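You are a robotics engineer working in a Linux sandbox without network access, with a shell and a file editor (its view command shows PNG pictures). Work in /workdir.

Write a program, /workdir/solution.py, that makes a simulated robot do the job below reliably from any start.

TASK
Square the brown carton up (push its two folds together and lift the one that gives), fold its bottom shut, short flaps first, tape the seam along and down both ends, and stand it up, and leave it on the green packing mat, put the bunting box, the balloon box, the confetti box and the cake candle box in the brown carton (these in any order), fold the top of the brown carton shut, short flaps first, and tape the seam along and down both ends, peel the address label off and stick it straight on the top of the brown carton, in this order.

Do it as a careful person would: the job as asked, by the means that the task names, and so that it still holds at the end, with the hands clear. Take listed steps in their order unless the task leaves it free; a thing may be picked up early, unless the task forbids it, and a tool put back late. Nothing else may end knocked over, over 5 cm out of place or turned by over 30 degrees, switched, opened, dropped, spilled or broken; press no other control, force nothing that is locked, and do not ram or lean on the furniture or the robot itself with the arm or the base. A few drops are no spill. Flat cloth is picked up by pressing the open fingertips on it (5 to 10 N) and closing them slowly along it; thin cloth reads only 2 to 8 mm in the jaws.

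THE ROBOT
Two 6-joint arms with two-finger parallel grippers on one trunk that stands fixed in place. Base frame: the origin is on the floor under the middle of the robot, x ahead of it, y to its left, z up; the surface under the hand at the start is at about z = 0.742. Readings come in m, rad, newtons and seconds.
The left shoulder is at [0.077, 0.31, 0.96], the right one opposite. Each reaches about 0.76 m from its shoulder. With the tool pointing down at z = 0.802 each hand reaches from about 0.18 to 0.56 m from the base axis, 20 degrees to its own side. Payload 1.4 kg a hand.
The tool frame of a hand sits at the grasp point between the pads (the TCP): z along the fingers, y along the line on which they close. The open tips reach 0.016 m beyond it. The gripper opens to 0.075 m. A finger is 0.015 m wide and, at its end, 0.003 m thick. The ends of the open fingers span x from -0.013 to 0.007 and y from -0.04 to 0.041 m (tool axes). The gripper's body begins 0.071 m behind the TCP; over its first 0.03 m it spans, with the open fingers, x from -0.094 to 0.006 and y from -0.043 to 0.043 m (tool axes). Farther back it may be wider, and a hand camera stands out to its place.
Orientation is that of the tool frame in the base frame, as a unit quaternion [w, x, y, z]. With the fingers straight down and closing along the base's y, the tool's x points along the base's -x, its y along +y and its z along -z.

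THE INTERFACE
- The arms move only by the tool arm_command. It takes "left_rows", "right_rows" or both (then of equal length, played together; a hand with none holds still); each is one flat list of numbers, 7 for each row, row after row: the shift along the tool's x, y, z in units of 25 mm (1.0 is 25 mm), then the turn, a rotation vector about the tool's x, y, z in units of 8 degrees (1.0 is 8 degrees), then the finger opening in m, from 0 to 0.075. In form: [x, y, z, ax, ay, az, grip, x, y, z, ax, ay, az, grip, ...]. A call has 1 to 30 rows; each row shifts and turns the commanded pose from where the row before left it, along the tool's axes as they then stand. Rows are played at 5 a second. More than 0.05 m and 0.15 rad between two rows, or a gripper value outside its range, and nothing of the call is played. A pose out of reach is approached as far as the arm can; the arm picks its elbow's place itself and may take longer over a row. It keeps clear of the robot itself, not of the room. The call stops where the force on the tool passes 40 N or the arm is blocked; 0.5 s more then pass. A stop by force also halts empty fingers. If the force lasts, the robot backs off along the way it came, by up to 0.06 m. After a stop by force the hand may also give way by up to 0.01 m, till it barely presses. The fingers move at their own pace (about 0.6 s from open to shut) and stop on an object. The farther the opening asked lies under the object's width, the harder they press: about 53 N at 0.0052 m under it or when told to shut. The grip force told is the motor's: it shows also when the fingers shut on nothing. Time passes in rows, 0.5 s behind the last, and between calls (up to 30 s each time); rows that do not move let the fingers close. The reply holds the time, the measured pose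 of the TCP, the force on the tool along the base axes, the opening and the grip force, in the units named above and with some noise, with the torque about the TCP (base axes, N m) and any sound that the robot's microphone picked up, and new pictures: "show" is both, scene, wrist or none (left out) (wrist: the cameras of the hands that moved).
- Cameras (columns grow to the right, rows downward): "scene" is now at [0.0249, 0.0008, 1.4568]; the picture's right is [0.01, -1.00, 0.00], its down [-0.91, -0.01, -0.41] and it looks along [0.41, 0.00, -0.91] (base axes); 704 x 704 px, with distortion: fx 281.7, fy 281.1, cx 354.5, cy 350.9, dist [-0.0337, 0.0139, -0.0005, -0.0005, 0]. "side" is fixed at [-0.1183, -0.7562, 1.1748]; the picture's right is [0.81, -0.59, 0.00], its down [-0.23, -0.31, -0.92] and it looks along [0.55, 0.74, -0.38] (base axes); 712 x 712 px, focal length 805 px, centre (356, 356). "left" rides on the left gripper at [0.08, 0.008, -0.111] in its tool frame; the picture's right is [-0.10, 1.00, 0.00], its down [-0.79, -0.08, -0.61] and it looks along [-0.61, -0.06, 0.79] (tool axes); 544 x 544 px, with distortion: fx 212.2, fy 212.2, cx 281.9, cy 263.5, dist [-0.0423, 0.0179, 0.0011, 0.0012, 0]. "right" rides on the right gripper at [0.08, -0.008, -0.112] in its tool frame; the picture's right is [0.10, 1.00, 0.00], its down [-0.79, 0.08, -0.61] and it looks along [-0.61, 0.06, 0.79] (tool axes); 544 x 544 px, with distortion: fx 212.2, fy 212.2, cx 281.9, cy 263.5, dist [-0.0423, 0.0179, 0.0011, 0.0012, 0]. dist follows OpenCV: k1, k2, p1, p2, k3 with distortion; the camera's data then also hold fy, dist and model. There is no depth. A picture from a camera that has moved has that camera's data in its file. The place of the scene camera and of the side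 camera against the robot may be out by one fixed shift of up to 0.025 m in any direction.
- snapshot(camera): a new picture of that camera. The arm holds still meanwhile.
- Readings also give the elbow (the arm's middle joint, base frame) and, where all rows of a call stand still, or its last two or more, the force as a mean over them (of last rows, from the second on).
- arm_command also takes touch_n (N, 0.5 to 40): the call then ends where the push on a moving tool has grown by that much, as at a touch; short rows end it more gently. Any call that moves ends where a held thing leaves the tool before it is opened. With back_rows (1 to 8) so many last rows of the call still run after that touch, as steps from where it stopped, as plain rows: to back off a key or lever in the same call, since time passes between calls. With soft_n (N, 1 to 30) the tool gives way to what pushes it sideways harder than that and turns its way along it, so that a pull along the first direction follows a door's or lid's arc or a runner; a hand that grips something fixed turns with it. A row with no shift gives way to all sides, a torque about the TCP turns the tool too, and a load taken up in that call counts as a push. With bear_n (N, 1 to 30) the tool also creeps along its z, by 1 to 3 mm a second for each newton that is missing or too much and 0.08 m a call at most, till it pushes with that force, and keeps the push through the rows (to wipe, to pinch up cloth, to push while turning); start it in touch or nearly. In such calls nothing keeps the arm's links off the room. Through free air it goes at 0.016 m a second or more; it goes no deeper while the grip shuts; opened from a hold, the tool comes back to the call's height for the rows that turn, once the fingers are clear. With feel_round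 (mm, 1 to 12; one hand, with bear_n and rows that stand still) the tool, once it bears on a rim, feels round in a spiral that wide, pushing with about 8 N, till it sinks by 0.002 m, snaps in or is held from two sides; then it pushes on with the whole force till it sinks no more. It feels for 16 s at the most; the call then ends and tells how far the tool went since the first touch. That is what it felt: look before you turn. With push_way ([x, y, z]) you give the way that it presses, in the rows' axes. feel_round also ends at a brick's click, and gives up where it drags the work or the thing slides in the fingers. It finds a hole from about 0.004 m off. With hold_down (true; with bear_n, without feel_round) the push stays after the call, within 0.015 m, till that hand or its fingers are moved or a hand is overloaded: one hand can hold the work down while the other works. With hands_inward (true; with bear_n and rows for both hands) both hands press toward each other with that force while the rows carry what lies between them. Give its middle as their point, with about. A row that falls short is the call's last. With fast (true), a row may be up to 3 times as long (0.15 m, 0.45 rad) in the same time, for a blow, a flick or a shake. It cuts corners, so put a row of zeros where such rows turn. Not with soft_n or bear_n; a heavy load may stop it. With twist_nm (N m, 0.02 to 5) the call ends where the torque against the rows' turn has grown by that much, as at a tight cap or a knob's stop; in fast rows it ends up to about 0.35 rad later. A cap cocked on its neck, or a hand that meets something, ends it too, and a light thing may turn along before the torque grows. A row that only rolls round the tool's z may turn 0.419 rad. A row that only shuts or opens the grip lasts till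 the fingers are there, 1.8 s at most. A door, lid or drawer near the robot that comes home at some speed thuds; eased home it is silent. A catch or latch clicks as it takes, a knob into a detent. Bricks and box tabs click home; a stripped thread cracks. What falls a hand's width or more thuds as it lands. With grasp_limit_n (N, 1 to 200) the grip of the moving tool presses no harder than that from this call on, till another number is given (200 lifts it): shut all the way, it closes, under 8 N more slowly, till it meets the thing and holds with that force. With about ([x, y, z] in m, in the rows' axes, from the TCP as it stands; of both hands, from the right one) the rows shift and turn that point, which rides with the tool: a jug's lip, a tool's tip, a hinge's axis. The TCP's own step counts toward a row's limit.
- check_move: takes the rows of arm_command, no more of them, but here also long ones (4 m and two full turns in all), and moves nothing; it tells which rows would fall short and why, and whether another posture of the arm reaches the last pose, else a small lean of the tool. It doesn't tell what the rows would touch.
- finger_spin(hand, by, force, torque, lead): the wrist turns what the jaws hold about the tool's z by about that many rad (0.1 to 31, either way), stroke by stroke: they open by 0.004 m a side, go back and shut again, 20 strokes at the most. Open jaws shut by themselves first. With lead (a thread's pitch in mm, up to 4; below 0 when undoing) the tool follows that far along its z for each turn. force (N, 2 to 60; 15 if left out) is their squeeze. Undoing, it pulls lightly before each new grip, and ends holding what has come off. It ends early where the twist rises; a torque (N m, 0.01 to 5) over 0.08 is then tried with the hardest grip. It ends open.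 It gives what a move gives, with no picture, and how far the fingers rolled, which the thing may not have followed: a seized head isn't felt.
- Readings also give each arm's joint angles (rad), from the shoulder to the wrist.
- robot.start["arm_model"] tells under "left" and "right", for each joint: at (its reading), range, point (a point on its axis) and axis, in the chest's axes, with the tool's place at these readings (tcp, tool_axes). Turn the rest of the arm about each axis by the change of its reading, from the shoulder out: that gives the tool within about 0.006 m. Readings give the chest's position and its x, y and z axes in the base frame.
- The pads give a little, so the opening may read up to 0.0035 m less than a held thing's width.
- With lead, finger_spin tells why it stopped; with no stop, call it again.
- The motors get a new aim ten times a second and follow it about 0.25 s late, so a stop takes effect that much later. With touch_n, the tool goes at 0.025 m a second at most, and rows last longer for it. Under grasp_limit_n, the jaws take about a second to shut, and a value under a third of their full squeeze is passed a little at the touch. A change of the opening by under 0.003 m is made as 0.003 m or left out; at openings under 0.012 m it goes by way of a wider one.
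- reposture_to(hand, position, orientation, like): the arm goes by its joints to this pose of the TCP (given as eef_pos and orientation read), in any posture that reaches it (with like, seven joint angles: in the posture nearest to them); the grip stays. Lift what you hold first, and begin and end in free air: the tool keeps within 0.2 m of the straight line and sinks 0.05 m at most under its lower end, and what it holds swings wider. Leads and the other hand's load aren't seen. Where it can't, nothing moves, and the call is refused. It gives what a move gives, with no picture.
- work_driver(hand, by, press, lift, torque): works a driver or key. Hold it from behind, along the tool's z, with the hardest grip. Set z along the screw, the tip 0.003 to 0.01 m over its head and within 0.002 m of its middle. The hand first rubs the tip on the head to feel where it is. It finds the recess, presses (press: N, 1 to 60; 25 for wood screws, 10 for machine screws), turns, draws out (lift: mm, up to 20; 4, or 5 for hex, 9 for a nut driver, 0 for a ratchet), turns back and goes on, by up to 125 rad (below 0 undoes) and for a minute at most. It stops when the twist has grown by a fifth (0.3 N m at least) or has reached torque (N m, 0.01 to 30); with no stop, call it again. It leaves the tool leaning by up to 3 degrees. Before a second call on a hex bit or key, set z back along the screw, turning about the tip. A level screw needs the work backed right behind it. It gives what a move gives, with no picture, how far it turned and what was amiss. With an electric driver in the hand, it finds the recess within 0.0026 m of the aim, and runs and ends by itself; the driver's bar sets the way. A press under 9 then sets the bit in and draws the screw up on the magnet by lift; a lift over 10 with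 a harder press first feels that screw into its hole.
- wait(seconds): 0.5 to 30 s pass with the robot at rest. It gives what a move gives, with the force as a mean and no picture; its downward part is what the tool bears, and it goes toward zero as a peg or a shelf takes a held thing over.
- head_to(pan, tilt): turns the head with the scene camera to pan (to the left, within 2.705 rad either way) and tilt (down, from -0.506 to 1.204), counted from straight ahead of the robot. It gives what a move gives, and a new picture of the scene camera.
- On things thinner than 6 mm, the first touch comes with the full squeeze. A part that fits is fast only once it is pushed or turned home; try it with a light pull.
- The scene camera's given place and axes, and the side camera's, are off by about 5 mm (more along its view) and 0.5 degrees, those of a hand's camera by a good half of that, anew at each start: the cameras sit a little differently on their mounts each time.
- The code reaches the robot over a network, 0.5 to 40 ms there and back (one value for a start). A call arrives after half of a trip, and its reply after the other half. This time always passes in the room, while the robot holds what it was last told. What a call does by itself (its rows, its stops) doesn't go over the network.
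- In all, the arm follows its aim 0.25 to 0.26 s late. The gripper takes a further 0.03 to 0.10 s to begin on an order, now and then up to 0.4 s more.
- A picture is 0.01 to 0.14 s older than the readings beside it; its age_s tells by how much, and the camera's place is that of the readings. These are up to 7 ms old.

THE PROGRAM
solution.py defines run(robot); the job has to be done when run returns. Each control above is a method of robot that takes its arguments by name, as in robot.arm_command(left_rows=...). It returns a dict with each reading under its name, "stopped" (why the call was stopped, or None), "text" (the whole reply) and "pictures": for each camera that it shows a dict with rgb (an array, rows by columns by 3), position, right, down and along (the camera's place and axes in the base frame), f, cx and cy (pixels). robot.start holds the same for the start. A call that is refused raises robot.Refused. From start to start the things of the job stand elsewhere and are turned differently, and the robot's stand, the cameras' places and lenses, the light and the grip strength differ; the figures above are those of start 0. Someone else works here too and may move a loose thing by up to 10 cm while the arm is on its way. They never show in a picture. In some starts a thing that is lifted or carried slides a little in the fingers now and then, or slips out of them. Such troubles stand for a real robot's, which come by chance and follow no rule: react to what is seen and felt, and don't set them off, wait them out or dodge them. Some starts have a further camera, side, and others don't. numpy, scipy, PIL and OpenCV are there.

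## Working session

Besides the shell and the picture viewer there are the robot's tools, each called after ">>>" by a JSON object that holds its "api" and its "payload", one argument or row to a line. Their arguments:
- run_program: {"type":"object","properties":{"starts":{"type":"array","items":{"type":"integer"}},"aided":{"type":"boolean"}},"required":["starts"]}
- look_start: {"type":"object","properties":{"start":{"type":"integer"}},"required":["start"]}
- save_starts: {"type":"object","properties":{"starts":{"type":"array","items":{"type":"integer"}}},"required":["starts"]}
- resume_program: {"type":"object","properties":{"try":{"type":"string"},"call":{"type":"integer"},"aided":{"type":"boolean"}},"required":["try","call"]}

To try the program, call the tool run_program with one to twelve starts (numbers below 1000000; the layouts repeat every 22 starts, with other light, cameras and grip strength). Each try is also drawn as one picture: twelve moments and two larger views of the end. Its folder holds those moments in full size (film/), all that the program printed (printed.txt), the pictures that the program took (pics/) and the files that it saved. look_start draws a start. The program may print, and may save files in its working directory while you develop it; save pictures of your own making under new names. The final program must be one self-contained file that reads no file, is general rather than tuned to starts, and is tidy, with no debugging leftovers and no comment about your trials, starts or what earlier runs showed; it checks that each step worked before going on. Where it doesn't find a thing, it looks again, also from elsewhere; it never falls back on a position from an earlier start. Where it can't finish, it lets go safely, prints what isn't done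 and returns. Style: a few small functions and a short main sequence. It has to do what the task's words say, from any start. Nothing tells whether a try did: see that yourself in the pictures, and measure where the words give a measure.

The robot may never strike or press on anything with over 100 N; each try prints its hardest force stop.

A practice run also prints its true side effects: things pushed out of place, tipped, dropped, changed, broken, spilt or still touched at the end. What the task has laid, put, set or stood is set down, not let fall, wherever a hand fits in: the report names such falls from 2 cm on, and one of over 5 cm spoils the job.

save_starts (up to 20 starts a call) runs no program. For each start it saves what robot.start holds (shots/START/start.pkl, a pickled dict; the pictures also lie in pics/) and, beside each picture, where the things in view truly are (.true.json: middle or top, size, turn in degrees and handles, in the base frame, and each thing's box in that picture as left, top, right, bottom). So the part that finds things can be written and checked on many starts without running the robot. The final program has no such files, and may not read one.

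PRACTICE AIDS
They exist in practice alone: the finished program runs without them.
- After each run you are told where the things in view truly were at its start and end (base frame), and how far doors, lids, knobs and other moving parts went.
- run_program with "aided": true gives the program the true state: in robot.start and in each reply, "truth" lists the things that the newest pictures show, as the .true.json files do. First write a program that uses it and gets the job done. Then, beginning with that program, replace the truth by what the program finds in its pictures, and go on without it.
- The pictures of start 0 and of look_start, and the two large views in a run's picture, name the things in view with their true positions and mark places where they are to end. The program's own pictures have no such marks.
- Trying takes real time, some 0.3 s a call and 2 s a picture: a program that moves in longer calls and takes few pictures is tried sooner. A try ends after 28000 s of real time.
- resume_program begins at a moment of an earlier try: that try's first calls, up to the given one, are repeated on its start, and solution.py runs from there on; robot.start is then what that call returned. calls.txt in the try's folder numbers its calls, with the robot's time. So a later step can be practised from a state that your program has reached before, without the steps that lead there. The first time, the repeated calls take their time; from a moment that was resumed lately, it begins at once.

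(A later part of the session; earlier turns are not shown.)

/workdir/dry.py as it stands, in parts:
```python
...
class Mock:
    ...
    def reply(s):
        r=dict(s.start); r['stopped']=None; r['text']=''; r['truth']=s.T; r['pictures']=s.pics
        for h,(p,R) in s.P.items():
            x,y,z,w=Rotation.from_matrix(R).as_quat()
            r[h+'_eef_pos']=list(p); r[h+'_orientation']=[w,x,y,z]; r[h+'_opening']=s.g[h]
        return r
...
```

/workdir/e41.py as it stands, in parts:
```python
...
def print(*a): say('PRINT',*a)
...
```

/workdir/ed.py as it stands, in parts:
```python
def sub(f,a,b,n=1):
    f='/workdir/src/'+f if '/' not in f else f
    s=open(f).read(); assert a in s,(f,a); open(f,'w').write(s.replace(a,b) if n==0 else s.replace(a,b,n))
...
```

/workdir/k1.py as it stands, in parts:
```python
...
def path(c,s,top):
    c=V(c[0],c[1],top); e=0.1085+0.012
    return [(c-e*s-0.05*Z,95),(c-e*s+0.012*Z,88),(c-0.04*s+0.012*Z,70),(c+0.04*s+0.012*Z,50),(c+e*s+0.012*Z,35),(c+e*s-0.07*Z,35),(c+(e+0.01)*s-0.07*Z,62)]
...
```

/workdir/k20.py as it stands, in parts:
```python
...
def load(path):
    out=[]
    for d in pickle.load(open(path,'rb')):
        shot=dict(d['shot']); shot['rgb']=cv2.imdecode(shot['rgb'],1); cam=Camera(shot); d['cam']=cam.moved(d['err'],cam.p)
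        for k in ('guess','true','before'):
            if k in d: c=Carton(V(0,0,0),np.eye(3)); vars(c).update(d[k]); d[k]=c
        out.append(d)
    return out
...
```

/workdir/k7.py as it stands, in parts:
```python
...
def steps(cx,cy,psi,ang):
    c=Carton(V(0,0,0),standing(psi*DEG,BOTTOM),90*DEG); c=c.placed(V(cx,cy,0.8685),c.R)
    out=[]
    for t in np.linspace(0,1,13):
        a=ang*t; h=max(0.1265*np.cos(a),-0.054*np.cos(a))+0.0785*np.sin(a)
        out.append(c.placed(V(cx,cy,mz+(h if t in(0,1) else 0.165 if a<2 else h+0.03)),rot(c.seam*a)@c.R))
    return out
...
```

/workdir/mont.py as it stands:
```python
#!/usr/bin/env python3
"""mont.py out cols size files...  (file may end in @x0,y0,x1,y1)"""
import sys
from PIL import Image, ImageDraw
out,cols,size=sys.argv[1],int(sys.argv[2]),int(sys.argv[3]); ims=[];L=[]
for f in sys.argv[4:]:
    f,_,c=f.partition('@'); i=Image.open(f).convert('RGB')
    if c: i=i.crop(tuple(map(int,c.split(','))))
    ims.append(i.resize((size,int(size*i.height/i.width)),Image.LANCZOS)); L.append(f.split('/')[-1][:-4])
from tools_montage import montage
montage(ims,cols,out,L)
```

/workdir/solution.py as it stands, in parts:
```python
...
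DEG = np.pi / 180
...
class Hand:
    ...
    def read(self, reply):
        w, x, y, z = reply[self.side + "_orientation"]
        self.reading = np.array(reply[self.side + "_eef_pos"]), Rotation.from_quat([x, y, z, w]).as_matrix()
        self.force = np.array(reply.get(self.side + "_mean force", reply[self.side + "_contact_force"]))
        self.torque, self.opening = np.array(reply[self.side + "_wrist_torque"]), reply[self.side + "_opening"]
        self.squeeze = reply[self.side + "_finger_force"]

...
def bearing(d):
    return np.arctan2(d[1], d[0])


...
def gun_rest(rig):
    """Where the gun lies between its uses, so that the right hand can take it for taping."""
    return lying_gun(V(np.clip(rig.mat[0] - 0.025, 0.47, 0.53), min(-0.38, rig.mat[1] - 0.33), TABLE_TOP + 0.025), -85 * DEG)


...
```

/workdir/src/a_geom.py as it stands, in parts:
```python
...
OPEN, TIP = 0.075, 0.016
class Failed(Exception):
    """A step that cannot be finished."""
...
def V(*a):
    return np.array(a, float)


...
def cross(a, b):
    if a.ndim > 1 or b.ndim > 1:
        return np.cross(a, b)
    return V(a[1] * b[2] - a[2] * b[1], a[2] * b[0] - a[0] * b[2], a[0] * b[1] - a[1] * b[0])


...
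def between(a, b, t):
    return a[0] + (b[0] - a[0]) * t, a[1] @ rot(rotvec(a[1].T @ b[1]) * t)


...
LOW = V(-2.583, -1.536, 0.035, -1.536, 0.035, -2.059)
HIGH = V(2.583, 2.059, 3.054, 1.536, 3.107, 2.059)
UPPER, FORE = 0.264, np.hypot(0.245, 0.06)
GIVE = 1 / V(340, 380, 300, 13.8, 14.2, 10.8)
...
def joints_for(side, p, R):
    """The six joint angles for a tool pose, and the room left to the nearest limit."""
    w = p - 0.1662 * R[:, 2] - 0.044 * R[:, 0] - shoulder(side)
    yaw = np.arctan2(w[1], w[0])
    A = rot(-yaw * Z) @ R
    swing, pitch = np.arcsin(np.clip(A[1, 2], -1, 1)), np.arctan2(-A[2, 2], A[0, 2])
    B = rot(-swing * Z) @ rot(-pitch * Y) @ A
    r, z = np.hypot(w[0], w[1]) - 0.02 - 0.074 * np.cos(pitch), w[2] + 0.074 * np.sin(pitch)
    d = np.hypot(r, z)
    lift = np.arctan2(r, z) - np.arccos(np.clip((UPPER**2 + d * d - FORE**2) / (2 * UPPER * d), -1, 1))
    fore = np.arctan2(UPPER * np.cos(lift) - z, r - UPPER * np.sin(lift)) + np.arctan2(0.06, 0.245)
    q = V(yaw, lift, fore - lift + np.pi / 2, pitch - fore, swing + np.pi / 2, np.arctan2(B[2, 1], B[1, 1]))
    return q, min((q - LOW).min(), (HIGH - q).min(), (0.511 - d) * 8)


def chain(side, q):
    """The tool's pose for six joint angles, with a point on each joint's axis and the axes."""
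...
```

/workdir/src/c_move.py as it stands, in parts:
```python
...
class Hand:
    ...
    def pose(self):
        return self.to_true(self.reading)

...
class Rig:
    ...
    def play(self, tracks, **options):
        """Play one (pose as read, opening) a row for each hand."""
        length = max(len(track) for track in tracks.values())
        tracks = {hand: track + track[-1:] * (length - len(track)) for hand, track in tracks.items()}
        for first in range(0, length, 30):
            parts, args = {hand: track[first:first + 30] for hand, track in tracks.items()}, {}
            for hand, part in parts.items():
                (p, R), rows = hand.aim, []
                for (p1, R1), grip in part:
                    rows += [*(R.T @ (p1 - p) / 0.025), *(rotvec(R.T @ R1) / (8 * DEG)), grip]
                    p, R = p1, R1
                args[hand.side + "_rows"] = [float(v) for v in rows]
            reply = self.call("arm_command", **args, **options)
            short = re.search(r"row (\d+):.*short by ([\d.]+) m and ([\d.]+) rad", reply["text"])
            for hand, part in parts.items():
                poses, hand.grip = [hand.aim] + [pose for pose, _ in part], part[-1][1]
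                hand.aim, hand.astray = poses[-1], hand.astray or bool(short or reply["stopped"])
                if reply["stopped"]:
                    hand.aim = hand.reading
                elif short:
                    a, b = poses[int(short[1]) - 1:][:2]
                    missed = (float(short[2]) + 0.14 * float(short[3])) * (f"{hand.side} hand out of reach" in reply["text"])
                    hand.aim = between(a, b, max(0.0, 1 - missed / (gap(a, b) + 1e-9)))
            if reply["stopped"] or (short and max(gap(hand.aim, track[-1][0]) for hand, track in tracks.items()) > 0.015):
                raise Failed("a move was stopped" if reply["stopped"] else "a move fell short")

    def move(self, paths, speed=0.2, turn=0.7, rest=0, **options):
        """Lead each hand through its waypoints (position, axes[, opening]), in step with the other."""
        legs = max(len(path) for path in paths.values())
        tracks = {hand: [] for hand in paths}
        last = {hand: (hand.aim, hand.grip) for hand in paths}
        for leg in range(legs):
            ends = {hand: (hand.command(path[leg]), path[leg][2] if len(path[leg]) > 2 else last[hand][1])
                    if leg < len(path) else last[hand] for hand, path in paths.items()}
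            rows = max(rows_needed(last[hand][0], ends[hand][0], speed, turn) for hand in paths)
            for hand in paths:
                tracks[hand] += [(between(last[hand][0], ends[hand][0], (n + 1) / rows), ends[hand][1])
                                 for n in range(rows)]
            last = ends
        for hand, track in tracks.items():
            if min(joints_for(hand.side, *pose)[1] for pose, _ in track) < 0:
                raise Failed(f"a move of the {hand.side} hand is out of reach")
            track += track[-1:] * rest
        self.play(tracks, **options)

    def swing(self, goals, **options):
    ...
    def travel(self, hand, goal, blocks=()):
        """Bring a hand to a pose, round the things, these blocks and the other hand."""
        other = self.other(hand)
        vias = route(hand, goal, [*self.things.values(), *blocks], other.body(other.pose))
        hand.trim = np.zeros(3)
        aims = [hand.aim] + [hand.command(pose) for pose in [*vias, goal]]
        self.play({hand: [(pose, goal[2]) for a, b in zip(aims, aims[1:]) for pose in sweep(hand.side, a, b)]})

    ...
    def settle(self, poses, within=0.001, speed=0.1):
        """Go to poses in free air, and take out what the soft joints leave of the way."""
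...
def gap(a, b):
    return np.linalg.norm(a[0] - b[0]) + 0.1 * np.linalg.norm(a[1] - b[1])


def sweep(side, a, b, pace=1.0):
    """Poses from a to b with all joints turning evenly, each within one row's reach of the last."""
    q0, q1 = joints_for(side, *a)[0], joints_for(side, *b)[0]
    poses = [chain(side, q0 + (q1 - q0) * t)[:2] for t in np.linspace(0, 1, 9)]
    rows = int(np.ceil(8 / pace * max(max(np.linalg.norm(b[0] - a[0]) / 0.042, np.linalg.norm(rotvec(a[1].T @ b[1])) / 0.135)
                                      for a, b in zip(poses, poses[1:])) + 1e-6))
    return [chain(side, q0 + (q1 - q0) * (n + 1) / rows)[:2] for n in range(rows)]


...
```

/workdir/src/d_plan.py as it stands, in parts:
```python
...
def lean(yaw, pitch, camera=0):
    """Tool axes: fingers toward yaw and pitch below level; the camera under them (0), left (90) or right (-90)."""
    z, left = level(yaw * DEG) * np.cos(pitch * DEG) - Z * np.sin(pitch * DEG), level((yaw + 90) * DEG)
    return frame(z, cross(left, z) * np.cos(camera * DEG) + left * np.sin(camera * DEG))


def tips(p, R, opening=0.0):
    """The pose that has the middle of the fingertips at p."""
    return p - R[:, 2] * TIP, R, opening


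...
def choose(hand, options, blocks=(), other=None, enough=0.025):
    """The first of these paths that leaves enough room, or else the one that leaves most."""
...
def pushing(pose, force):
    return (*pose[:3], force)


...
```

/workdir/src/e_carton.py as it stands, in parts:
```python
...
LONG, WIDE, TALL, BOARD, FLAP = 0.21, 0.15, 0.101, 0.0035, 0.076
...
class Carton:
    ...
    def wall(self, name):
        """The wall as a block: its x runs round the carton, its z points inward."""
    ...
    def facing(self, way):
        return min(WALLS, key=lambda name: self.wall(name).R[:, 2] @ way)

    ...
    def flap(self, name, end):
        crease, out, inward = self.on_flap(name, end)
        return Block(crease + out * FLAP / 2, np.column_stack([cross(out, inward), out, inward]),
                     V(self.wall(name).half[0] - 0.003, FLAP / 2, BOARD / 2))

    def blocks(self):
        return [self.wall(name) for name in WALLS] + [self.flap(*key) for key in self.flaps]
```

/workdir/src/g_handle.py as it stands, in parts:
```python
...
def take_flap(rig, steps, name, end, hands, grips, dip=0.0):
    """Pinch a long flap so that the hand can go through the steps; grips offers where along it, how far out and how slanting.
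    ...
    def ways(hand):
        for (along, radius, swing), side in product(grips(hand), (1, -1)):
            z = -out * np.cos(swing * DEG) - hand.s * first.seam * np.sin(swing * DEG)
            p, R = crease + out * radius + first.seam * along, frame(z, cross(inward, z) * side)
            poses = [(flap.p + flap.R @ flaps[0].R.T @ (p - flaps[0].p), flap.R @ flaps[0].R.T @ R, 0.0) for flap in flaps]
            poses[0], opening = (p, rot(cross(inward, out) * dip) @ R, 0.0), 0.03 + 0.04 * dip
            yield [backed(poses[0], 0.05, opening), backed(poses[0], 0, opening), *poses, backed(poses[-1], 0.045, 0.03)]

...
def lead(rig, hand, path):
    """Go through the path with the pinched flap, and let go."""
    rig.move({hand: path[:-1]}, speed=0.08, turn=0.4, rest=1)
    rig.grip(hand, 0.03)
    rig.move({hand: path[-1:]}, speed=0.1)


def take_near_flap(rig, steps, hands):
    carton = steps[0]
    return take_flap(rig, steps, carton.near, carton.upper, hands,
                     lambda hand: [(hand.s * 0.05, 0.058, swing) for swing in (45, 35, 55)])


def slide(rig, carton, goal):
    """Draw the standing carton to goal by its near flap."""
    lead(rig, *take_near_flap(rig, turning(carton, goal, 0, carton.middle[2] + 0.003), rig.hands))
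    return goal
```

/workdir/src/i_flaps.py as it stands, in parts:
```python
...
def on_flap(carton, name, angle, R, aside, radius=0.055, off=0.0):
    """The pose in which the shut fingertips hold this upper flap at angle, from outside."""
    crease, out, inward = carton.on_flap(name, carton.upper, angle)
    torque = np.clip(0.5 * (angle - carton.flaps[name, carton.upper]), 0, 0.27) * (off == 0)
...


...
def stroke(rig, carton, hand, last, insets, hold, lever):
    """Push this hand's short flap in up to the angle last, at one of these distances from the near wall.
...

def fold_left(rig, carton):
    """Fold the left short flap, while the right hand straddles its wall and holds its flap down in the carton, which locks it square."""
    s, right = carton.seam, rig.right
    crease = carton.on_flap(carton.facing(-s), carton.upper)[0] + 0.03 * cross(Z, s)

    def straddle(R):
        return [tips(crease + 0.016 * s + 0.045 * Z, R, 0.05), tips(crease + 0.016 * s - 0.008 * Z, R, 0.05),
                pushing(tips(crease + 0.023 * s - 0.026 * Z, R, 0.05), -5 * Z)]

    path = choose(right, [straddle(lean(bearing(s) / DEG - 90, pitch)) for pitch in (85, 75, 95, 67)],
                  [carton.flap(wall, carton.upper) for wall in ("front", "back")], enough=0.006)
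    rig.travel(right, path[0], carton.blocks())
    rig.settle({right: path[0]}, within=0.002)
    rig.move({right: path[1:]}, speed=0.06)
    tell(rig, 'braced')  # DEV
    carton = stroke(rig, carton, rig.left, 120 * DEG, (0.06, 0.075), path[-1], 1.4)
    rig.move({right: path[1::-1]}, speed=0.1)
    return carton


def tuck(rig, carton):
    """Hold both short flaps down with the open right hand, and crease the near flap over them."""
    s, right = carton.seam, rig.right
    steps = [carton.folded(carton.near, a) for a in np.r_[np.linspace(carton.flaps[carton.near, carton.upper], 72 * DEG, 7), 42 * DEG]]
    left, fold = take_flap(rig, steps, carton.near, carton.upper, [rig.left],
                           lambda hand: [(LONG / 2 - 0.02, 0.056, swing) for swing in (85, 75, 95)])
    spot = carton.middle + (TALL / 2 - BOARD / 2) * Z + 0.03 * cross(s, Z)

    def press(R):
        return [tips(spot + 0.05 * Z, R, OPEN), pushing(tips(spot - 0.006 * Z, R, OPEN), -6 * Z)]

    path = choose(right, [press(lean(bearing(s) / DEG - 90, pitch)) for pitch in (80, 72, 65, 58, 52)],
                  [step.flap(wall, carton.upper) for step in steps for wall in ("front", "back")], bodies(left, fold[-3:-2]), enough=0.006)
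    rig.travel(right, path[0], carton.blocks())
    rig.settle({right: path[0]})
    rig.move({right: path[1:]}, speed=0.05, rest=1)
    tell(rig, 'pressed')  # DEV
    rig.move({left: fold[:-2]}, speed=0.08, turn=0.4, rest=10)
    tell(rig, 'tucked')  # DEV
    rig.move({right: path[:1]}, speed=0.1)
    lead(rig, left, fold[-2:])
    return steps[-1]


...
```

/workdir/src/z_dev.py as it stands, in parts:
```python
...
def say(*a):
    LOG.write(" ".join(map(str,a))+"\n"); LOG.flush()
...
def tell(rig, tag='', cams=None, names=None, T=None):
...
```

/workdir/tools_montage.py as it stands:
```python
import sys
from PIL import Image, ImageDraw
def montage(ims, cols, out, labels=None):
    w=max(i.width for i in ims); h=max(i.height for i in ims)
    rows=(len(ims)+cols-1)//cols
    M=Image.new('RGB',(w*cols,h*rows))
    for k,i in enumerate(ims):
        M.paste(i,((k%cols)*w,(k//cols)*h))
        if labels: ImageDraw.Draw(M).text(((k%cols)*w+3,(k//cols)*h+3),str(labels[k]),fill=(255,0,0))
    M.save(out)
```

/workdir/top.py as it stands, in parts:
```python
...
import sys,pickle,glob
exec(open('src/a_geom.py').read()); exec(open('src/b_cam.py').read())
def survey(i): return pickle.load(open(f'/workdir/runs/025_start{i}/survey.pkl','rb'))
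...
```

View /tmp/m.png

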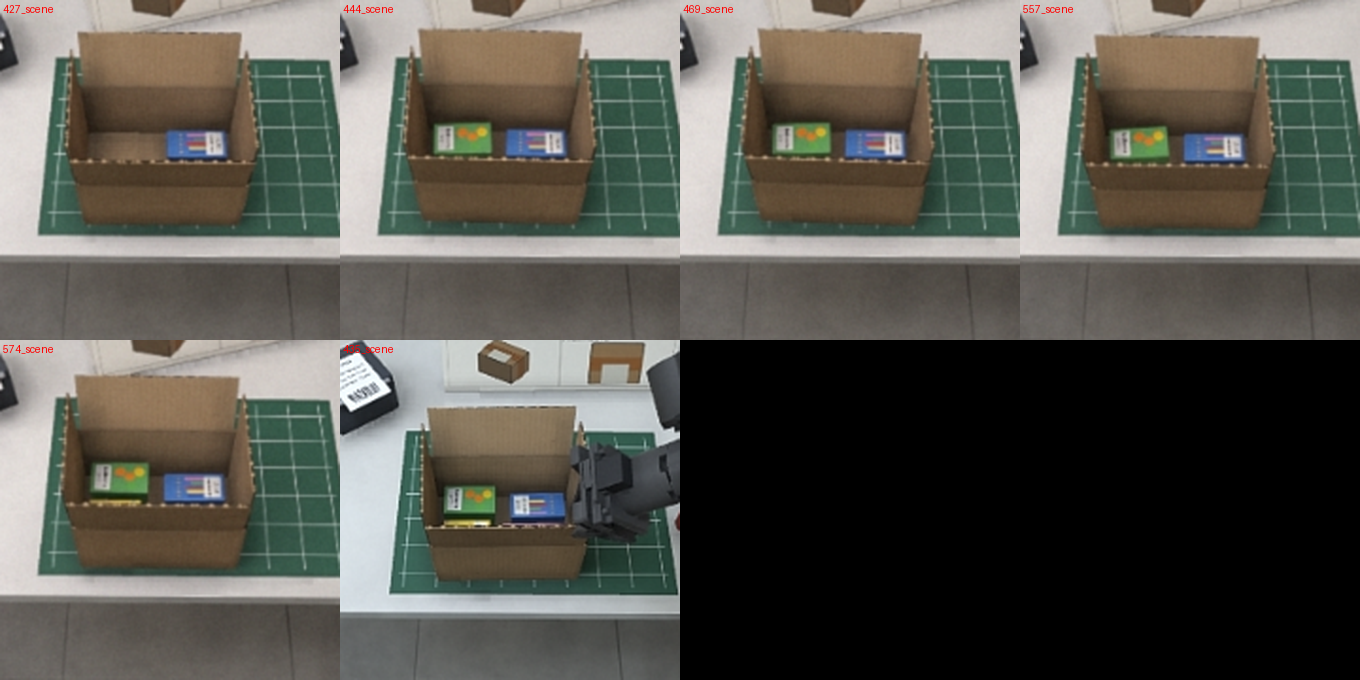

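```bash
cd /workdir; python3 - <<'E'
import pickle,glob
for st in (9,10,11,13,14,17):
    try: S=pickle.load(open(f'runs/088_start{st}/sees.pkl','rb'))
    except Exception as e: print(st,e); continue
    for s in S:
        if s['stage'] in('stow',):
            T=s['T']; c=T['brown carton']
            mid=c['centre'][0]-0.07675
            print(st,s['n'],'mid %.3f %.3f'%(mid,c['centre'][1]),c['yaw'],[(n[:4],round((t['centre'][0]-mid)*1000),round((t['centre'][1]-c['centre'][1])*1000),round(t['centre'][2]*1000),t['yaw']) for n,t in T.items() if n.endswith(' box') and abs(t['centre'][1])<0.15])
E
grep -h "fill/stow rows" runs/088_start1[0-7]/trace.txt | grep -v rows12 | cut -c1-90
```

```text
9 375 mid 0.470 0.003 -90.0 [('cake', 33, -54, 760, 0.0)]
9 395 mid 0.469 0.003 -90.0 [('bunt', -26, -48, 764, 1.0), ('cake', 39, -53, 760, 1.0)]
9 412 mid 0.473 0.003 -91.0 [('bunt', -28, -47, 764, 0.0), ('ball', 34, 51, 767, -178.0), ('cake', 37, -53, 760, 0.0)]
9 437 mid 0.471 0.004 -92.0 [('bunt', -27, -46, 764, -1.0), ('ball', 35, 52, 767, -178.0), ('cake', 37, -53, 760, -1.0)]
9 473 mid 0.464 0.006 -90.0 [('bunt', -26, -49, 764, 1.0), ('ball', 34, 52, 767, -175.0), ('cake', 38, -54, 760, 1.0)]
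9 501 mid 0.464 0.006 -90.0 [('bunt', -27, -48, 764, 1.0), ('ball', 35, 53, 767, -175.0), ('cake', 38, -53, 760, 1.0)]
9 525 mid 0.464 0.006 -90.0 [('bunt', -27, -48, 764, 1.0), ('ball', 35, 53, 767, -175.0), ('cake', 38, -53, 760, 1.0)]
9 542 mid 0.464 0.006 -90.0 [('bunt', -27, -48, 764, 1.0), ('ball', 44, 52, 767, 180.0), ('conf', -19, 58, 767, -180.0), ('cake', 38, -53, 760, 1.0)]
10 346 mid 0.475 0.000 -89.0 [('cake', 34, -58, 760, -178.0)]
10 363 mid 0.475 0.000 -89.0 [('bunt', -24, -53, 764, 1.0), ('cake', 42, -57, 760, -178.0)]
10 381 mid 0.476 0.000 -89.0 [('bunt', -24, -53, 764, 1.0), ('ball', 32, 50, 767, -179.0), ('cake', 41, -57, 760, -178.0)]
10 400 mid 0.476 0.000 -89.0 [('bunt', -24, -53, 764, 1.0), ('ball', 42, 49, 767, -180.0), ('conf', -21, 52, 767, 1.0), ('cake', 41, -57, 760, -178.0)]
11 328 mid 0.472 -0.002 -89.0 [('cake', 32, -55, 760, 0.0)]
11 345 mid 0.470 -0.002 -89.0 [('bunt', -26, -55, 764, -178.0), ('cake', 39, -54, 760, 1.0)]
11 363 mid 0.471 -0.002 -89.0 [('bunt', -27, -54, 764, -178.0), ('ball', 34, 47, 767, -179.0), ('cake', 39, -54, 760, 1.0)]
11 382 mid 0.471 -0.002 -89.0 [('bunt', -27, -54, 764, -178.0), ('ball', 42, 47, 767, 178.0), ('conf', -26, 51, 767, -2.0), ('cake', 39, -54, 760, 1.0)]
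13 374 mid 0.457 -0.007 -90.0 [('cake', 31, -57, 760, 0.0)]
13 391 mid 0.457 -0.007 -90.0 [('bunt', -25, -50, 764, 180.0), ('cake', 42, -56, 760, 3.0)]
13 408 mid 0.459 -0.006 -91.0 [('bunt', -26, -50, 764, 179.0), ('ball', 34, 49, 767, 1.0), ('cake', 41, -57, 760, 2.0)]
13 427 mid 0.459 -0.006 -91.0 [('bunt', -26, -50, 764, 179.0), ('ball', 41, 48, 767, 0.0), ('conf', -25, 57, 767, 0.0), ('cake', 41, -57, 760, 2.0)]
14 336 mid 0.451 -0.001 -90.0 [('cake', 41, -53, 760, 180.0)]
14 351 mid 0.451 -0.001 -90.0 [('bunt', -25, -48, 764, -179.0), ('cake', 45, -52, 760, -178.0)]
14 366 mid 0.452 -0.001 -90.0 [('bunt', -26, -48, 764, -179.0), ('ball', 34, 53, 767, -179.0), ('cake', 44, -52, 760, -179.0)]
14 384 mid 0.452 -0.001 -90.0 [('bunt', -26, -48, 764, -179.0), ('ball', 43, 52, 767, -180.0), ('conf', -25, 58, 767, 1.0), ('cake', 44, -52, 760, -179.0)]
17 380 mid 0.454 0.001 -90.0 [('cake', 31, -55, 760, -178.0)]
17 396 mid 0.454 0.001 -90.0 [('bunt', -26, -46, 764, 0.0), ('cake', 43, -54, 760, -176.0)]
17 412 mid 0.454 0.001 -90.0 [('bunt', -26, -45, 764, 0.0), ('ball', 34, 54, 767, 1.0), ('cake', 44, -54, 760, -176.0)]
17 429 mid 0.453 0.001 -90.0 [('bunt', -25, -45, 764, 0.0), ('ball', 42, 54, 767, 1.0), ('conf', -26, 55, 767, -179.0), ('cake', 44, -54, 760, -176.0)]
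341 688s fill/stow rows15 | L tip [502 -91 762] f [0 0 1] o 0.0430 
358 722s fill/stow rows19 | L tip [444 -85 769] f [-1  2  0] o 0.0511 
376 770s fill/stow rows16 | R tip [501  70 773] f [-1 -1 -1] o 0.0497 
395 821s fill/stow rows20 | R tip [447  70 769] f [-1  1  1] o 0.0493 
323 689s fill/stow rows15 | L tip [489 -90 762] f [ 0  0 -1] o 0.0437 
340 724s fill/stow rows19 | L tip [430 -86 767] f [0 0 1] o 0.0512 
358 758s fill/stow rows16 | R tip [487  67 773] f [-1 -1  0] o 0.0490 
377 810s fill/stow rows20 | R tip [428  70 769] f [0 0 0] o 0.0490 
369 757s fill/stow rows15 | L tip [483 -81 760] f [-2  2  2] o 0.0435 
386 805s fill/stow rows19 | L tip [426 -84 763] f [-2  1  1] o 0.0510 
403 853s fill/stow rows16 | R tip [485  68 772] f [-1 -1  0] o 0.0490 
422 904s fill/stow rows20 | R tip [427  70 772] f [-1  0 -1] o 0.0490 
331 690s fill/stow rows16 | L tip [493 -77 762] f [-1  0 -1] o 0.0437 
346 722s fill/stow rows19 | L tip [428 -81 763] f [-1  2  2] o 0.0510 
361 754s fill/stow rows16 | R tip [488  70 770] f [-1  0  0] o 0.0493 
379 804s fill/stow rows20 | R tip [429  64 770] f [0 0 1] o 0.0493 
375 765s fill/stow rows15 | L tip [483 -79 761] f [-2  0  1] o 0.0437 
391 797s fill/stow rows19 | L tip [424 -78 763] f [-1  0  2] o 0.0510 
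407 829s fill/stow rows16 | R tip [484  72 772] f [-1 -1  0] o 0.0491 
424 878s fill/stow rows20 | R tip [424  72 769] f [0 0 0] o 0.0490 
```

```bash
cd /workdir; grep -n "trouble\|refind\|^> " runs/088_start15/log.txt | cut -c1-200 | tail -16; grep -n -B1 -A4 "no room" runs/088_start15/log.txt | cut -c1-250 | sed -n 1,12p; cat dry.py | head -60; cat ed.py
```

```text
86:> slide
92:> fold_left
96:!! trouble a move was stopped ['<lambda>', 'close', 'g', 'fold_left', 'stroke', 'move', 'move', 'play', 'play']
100:> spread
106:> slide
111:> fold_left
114:!! trouble a move was stopped ['<lambda>', 'close', 'g', 'fold_left', 'move', 'move', 'play', 'play']
118:> slide
123:> fold_left
128:> tuck
136:> fold_long
140:> tape
144:!! trouble a move was stopped ['<lambda>', 'close', 'seal', 'g', 'tape', 'move', 'move', 'play', 'play']
145:   refind gun False (np.float64(0.837525736281443), array([ 0.464, -0.416,  0.769]))
149:> move_gun
152:!! trouble there is no room for the right hand ['<lambda>', 'close', 'g', 'move_gun', 'take_gun', 'choose']
150-   choose right -0.016 [ 0.069 -0.639 -0.766] [-0.082  0.762 -0.643] blk3/ball1@1 -0.016, blk7/ball32@0 -0.008, blk13/ball32@1 -0.008
151:PRINT there is no room for the right hand: looking again
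152:!! trouble there is no room for the right hand ['<lambda>', 'close', 'g', 'move_gun', 'take_gun', 'choose']
153-[382] C [0.393, -0.09, 0.868] y-77.0 t90
154-     guess d [-2  0  0] yaw 0.1 skew 0.0 flaps [] | fit d [-2  0  0] yaw -0.0 skew 0.0 flaps [] misfit 0.008
155-Traceback (most recent call last):
156-  File "solution.py", line 2148, in run
#!/usr/bin/env python3
"""Runs solution.py against a kinematic stand-in with still pictures, to catch typos."""
import os,sys,pickle,glob,numpy as np
from scipy.spatial.transform import Rotation
os.makedirs('/tmp/dry',exist_ok=True); os.chdir('/tmp/dry'); N=sys.argv[1] if len(sys.argv)>1 else '7'
G={}; exec(compile(open('/workdir/solution.py').read(),'solution.py','exec'),G)
class Mock:
    class Refused(Exception): pass
    def __init__(s):
        s.start=pickle.load(open('/workdir/shots/%s/start.pkl'%N,'rb')); s.P={}; s.g={}
        d=pickle.load(open(glob.glob(f'/workdir/runs/0[26][59]_start{N}/survey.pkl')[0],'rb')); s.pics={**s.start['pictures'],'scene':d['shots'][0]}; s.T=list(d['truth'].values()) if '-a' in sys.argv else []
        if s.T: s.start['truth']=s.T
        for h in ('left','right'):
            w,x,y,z=s.start[h+'_orientation']; s.P[h]=np.array(s.start[h+'_eef_pos']),Rotation.from_quat([x,y,z,w]).as_matrix(); s.g[h]=0.075
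    def reply(s):
        r=dict(s.start); r['stopped']=None; r['text']=''; r['truth']=s.T; r['pictures']=s.pics
        for h,(p,R) in s.P.items():
            x,y,z,w=Rotation.from_matrix(R).as_quat()
            r[h+'_eef_pos']=list(p); r[h+'_orientation']=[w,x,y,z]; r[h+'_opening']=s.g[h]
        return r
    def arm_command(s,**k):
        for h,(p,R) in s.P.items():
            for r in np.reshape(k.get(h+'_rows',[]),(-1,7)):
                assert np.linalg.norm(r[:3])*0.025<0.0501 and np.linalg.norm(r[3:6])*8*np.pi/180<0.1501 and 0<=r[6]<=0.075,r
                p=p+R@r[:3]*0.025; R=R@G['rot'](r[3:6]*8*np.pi/180); s.g[h]=r[6]
            s.P[h]=(p,R)
        return s.reply()
    def check_move(s,**k): return dict(text="")
    def __getattr__(s,n): return lambda **k: s.reply()
if 'STAGES' in G and isinstance(G['STAGES'],dict):
    for k,(f,n) in G['STAGES'].items(): G['STAGES'][k]=(f,2)
G['run'](Mock())
if os.path.exists('log.txt') and 'LOG' in G: print('\n'.join(l[:200] for l in open('log.txt').read().split('\n') if not l.startswith('    ') or 'Error' in l or 'guess' in l)[-1800:])
def sub(f,a,b,n=1):
    f='/workdir/src/'+f if '/' not in f else f
    s=open(f).read(); assert a in s,(f,a); open(f,'w').write(s.replace(a,b) if n==0 else s.replace(a,b,n))
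def between(f,a,b,new):
    "replace from the start of a up to the start of b"
    f='/workdir/src/'+f if '/' not in f else f
    s=open(f).read(); i=s.index(a); j=s.index(b,i) if b else len(s); open(f,'w').write(s[:i]+new+s[j:])
```

```bash
cd /workdir; P=runs/088_start15/pics; L=$(ls $P | grep scene.png | tail -1); ./mont.py /tmp/m.png 1 700 $P/$L@200,150,704,500; cat > /tmp/cp.py <<'E'
import sys,pickle
sys.path.insert(0,'/workdir')
import os; os.makedirs('/tmp/dry',exist_ok=True); os.chdir('/tmp/dry')
G={}; exec(compile(open('/workdir/solution.py').read(),'solution.py','exec'),G); globals().update(G)
def load(path):
    class R: start={'clock':1}; Refused=ValueError
    return G['restore'](R(),'/workdir/'+path)[0]
E
python3 - <<'E'
exec(open('/tmp/cp.py').read())
import glob
rig=load(sorted(glob.glob('/workdir/runs/088_start15/cp_*'))[-1][9:])
for n,t in rig.things.items(): _print(n,t.p,round(bearing(t.R[:,0])/DEG),t.half)
g=gun_rest(rig); _print(g.p,rig.mat)
E
```

```text
feeder [0.721 0.329 0.777] 21 [0.059 0.06  0.037]
board [0.807 0.021 0.87 ] 0 [0.01 0.22 0.15]
bunting box [0.372 0.351 0.755] 0 [0.05  0.026 0.015]
confetti box [ 0.39  -0.35   0.757] 1 [0.035 0.025 0.018]
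cake candle box [0.514 0.351 0.751] 1 [0.043 0.022 0.011]
balloon box [ 0.391 -0.45   0.758] -2 [0.04  0.025 0.018]
gun [ 0.464 -0.416  0.769] -84 [0.153 0.062 0.029]
[ 0.491 -0.423  0.769] [0.482 0.05  0.742]
```

View /tmp/m.png

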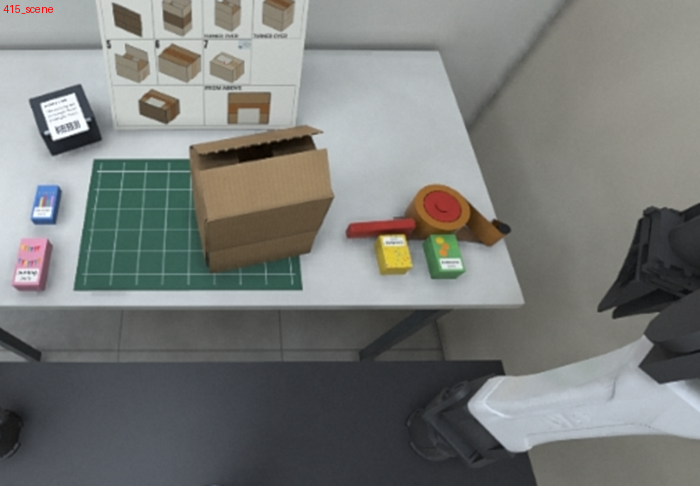

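```bash
cd /workdir; for s in 8 9 11 12 14 15; do echo "== $s"; grep -n "stop:\|^> tape\|^> move_gun\|gun: aim\|heard: th" runs/088_start$s/log.txt | awk '/gun: aim/{if(p)next; p=1} !/gun: aim/{p=0} {print}' | cut -c1-130; done; grep -B3 -A1 "^36[0-9] .*tape rows" runs/088_start15/trace.txt | cut -c1-170 | head -20
```

```text
== 8
77:> move_gun
115:> tape
117:   [310] stop: stopped in row 6 (right hand): the held thing left the tool; the commanded pose is now the measured one
124:> move_gun
126:   [326] stop: stopped in row 5 (right hand): the held thing left the tool; the commanded pose is now the measured one
133:> move_gun
143:> tape
146:   gun: aim 10 read 7 true centre 41 handle 16 roller~76 f 0
== 9
47:> move_gun
86:> tape
88:   gun: aim 3 read 3 true centre -4 handle -4 roller~-5 f 0
224:> tape
226:   gun: aim 3 read 4 true centre 4 handle 4 roller~3 f 1
239:> tape
241:   [689] stop: stopped in row 6 (right hand): the held thing left the tool; the commanded pose is now the measured one
248:> move_gun
257:> tape
259:   gun: aim -5 read -6 true centre -5 handle -4 roller~-6 f 1
== 11
41:> move_gun
74:> tape
76:   gun: aim 3 read 3 true centre -9 handle -9 roller~-8 f 0
163:> tape
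165:   gun: aim 3 read 2 true centre 5 handle 5 roller~4 f 1
178:> tape
180:   gun: aim 10 read 10 true centre 11 handle 11 roller~12 f 0
193:> tape
195:   [585] stop: stopped in row 6 (right hand): the held thing left the tool; the commanded pose is now the measured one
== 12
42:> move_gun
132:> tape
134:   gun: aim 3 read 1 true centre 50 handle 32 roller~74 f -1
138:   [312] stop: stopped in row 21 (right hand): the held thing left the tool; the commanded pose is now the measured one
== 14
42:> move_gun
80:> tape
82:   gun: aim 3 read 3 true centre -5 handle -5 roller~-6 f -0
169:> tape
171:   gun: aim 3 read 3 true centre 5 handle 5 roller~5 f 1
184:> tape
186:   gun: aim 10 read 12 true centre 12 handle 11 roller~13 f 0
199:> tape
201:   [588] stop: stopped in row 17 (right hand): the held thing left the tool; the commanded pose is now the measured one
== 15
63:> move_gun
94:   [256] stop: stopped in row 7 (right hand): the force on the tool passed its limit at 42 N (the readings are from after the s
112:   [298] stop: stopped in row 7 (right hand): the force on the tool passed its limit at 42 N (the readings are from after the 
140:> tape
142:   [368] stop: stopped in row 6 (right hand): the held thing left the tool; the commanded pose is now the measured one
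149:> move_gun
359 737s seal/park/travel rows14 | R tip [ 200 -500  973] f [0 0 0] o 0.0000 
360 0s seal/see/head_view snapshot scene 
361 0s seen_log/true_carton/tell snapshot side 
362 744s close/seal/tape rows14 | L tip [454 -72 911] f [ 1  0 22] o 0.0338 
363 748s take_gun/reach_for/travel rows17 | R tip [ 463 -389  809] f [-1  1  0] o 0.0505 
--
365 0s take_gun/reach_for/look snapshot right 
366 750s seal/tape/take_gun rows4 | R tip [ 464 -387  749] f [0 0 0] o 0.0505 
367 752s tape/take_gun/grip rows2 | R tip [ 465 -389  749] f [1 0 2] o 0.0220 
368 754s close/seal/tape rows6 | R tip [ 467 -393  850] f [0 0 1] o 0.0000 roller s -492 x -119 z -46 rise -1 tq 0.02 tilt -88.6 yaw -1.3 
369 757s withdraw rows12 | L tip [ 475 -107 1002] f [0 0 0] o 0.0490 
```

```bash
cd /workdir; cp -r src /tmp/src_088; python3 - <<'E'
from ed import *
# 1: a stop resets both aims
sub('c_move.py','''                hand.aim, hand.astray = poses[-1], hand.astray or bool(short or reply["stopped"])
                if reply["stopped"]:
                    hand.aim = hand.reading
                elif short:
''','''                hand.aim, hand.astray = poses[-1], hand.astray or bool(short)
                if short:
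''')
sub('c_move.py','''            if reply["stopped"] or (short and max(gap(hand.aim, track[-1][0]) for hand, track in tracks.items()) > 0.015):
                raise Failed("a move was stopped" if reply["stopped"] else "a move fell short")
''','''            if reply["stopped"]:
                for hand in self.hands:
                    hand.aim, hand.astray = hand.reading, True
                raise Failed("a move was stopped")
            if short and max(gap(hand.aim, track[-1][0]) for hand, track in tracks.items()) > 0.015:
                raise Failed("a move fell short")
''')
# 4: project into reach
sub('a_geom.py','''    d = np.hypot(r, z)
    lift =''','''    spare = REACH - np.hypot(r, z)
    r, z, d = V(r, z, np.hypot(r, z)) * min(1, REACH / np.hypot(r, z))
    lift =''')
sub('a_geom.py','''(HIGH - q).min(), (0.511 - d) * 8)
''','''(HIGH - q).min(), spare * 8)
''')
sub('a_geom.py','UPPER, FORE = 0.264, np.hypot(0.245, 0.06)','UPPER, FORE, REACH = 0.264, np.hypot(0.245, 0.06), 0.511')
sub('c_move.py','''                tracks[hand] += [(between(last[hand][0], ends[hand][0], (n + 1) / rows), ends[hand][1])
                                 for n in range(rows)]
            last = ends
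        for hand, track in tracks.items():
            if min(joints_for(hand.side, *pose)[1] for pose, _ in track) < 0:
                raise Failed(f"a move of the {hand.side} hand is out of reach")
            track += track[-1:] * rest
        self.play(tracks, **options)
''','''                tracks[hand] += [(within_reach(hand.side, between(last[hand][0], ends[hand][0], (n + 1) / rows)), ends[hand][1])
                                 for n in range(rows)]
            last = ends
        self.play({hand: track + track[-1:] * rest for hand, track in tracks.items()}, **options)
''')
sub('c_move.py','''def sweep(side''','''def within_reach(side, pose):
    """The pose itself, or one close to it where it lies just beyond the arm's limits."""
    q, room = joints_for(side, *pose)
    nearest = pose if room >= 0 else chain(side, np.clip(q, LOW, HIGH))[:2]
    if gap(nearest, pose) > 0.025:
        raise Failed(f"a move of the {side} hand is out of reach")
    room < 0 and say('   projected %.4f' % gap(nearest, pose))  # DEV
    return nearest


def sweep(side''')
# flap grips
sub('g_handle.py','0.0), 0.03 + 0.04 * dip','0.0), min(0.03 + 0.04 * dip, OPEN)')
between('g_handle.py','def take_near_flap','def slide','''def take_near_flap(rig, steps, hands):
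    """Pinch the near flap from above, or from its end where it leans in."""
    carton = steps[0]
    ends = (70, 85) if carton.flaps[carton.near, carton.upper] > 12 * DEG else ()
    return take_flap(rig, steps, carton.near, carton.upper, hands,
                     lambda hand: [(hand.s * 0.05, 0.058, swing) for swing in (45, 35, 55)]
                     + [(hand.s * (LONG / 2 - 0.02), 0.056, swing) for swing in ends])


''')
between('i_flaps.py','def fold_left','def tuck','''def fold_left(rig, carton):
    """Fold the left short flap, while the right hand straddles its wall and holds its flap down in the carton, which locks it square.

    On its way down, the right hand drags the walls square against the left one, so that its flap's corner passes the far wall."""
    s, right = carton.seam, rig.right
    crease = carton.on_flap(carton.facing(-s), carton.upper)[0] + 0.03 * cross(Z, s)

    def straddle(R):
        way = [tips(crease + along * s + height * Z, R, 0.056) for along, height in ((0.009, 0.048), (0.009, 0.026), (0.013, 0.006), (0.013, -0.008))]
        return [*way, pushing(tips(crease + 0.023 * s - 0.026 * Z, R, 0.05), -5 * Z)]

    path = choose(right, [straddle(lean(bearing(s) / DEG - 90, pitch)) for pitch in (85, 75, 95, 67)],
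                  [carton.flap(wall, carton.upper) for wall in ("front", "back")], enough=0.006)
    left, hold = take_near_flap(rig, [carton], [rig.left])
    rig.travel(right, path[0], carton.blocks())
    rig.settle({right: path[0]}, within=0.002)
    for drag in V(3.5, 5.5, 1.5)[:, None] * s * (0.3 if carton.rigid else 1):
        rig.move({right: [path[1], pushing(path[2], drag), pushing(path[3], drag)], left: [hold[0], pushing(hold[0], -drag)]}, speed=0.04, rest=1)
        say('   straddle', '%.0f' % ((right.pose[0] - path[3][0])[2] * 1000), right.force, left.force)  # DEV
        tell(rig, 'dragged')  # DEV
        if right.pose[0][2] < path[3][0][2] + 0.009:
            break
    else:
        raise Failed("the right flap doesn't go down")
    rig.move({right: path[-1:], left: hold[:1]}, speed=0.06)
    lead(rig, left, hold)
    tell(rig, 'braced')  # DEV
    carton = stroke(rig, carton, rig.left, 120 * DEG, (0.06, 0.075), path[-1], 1.4)
    rig.move({right: [path[3], path[0]]}, speed=0.1)
    return carton


''')
E
cat k18.py | head -50
```

```text
from scan import *
import pickle,sys,traceback,time
from multiprocessing import Pool
LAY=pickle.load(open('LAY.pkl','rb')); lib.head_view=lambda r:0; lib.shows_tape=lambda *a:True; lib.shows_label=lambda v,l:(l.p[2]>0.83)==lib.LAB[0]; lib.LAB=[0]; _pe=lib.peel; lib.peel=lambda *a:(_pe(*a),lib.LAB.__setitem__(0,1)); lib.see=lambda rig,c,*a,**k:c; lib.confirm=lambda *a:0; lib.check_grip=lambda *a:0; lib.reach_for=lambda rig,h,n,p,b:rig.travel(h,raised(p,0.06),b)
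Dry.routes='-r' in sys.argv
_sd=lib.set_down
def sd(rig,h,p,b): rig.last=p; _sd(rig,h,p,b)
lib.set_down=sd
def one(i):
    lib.LAB[0]=0; d=LAY[i]; rig=Dry(d['mat']); rig.things={k:Block(*b) if k!='gun' else lib.Gun(*b[:2]) for k,b in d['things'].items()}; rig.gun_home=rig.things['gun']; rig.stowed={}; rig.troubled=rig.labelled=False; c=Carton(*d['carton']); out=[]; t0=time.time()
    for what,(st,n) in lib.STAGES.items():
        NOTES.clear(); k=0
        try:
            while (e:=st(rig,c)) is not None:
                c=e; k+=1; assert k<n,what
                for h in rig.hands: park(rig,h,c)
                for nm in BOXES:
                    if nm not in rig.things and nm not in rig.stowed: p,R=rig.last[:2]; rig.things[nm]=Block(V(*p[:2],0.74+BOXES[nm][2]/2),rot(bearing(cross(R[:,1],Z))*Z),BOXES[nm]/2)
        except Failed as e: out.append('FAIL %s: %s %s %s'%(what,e,[f.name for f in traceback.extract_tb(sys.exc_info()[2])][2:],NOTES[-1:])); break
        bad=[(round(v*1000),t.split(' ')[0]) for v,t in NOTES if v<0.002 and 'label' not in what and not('closing' in what and t.startswith('r:blk') and v>-0.007) and v>-0.5]
        out.append('%d'%k+(' %s'%bad if bad else ''))
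    return '%d %s %.0fs '%(i,d['mat'][:2],time.time()-t0)+'; '.join(out)
with Pool(2) as p:
    for r in p.imap(one,[int(a) for a in sys.argv[1:] if a[0]!='-'] or range(22)): print(r,flush=True)
```

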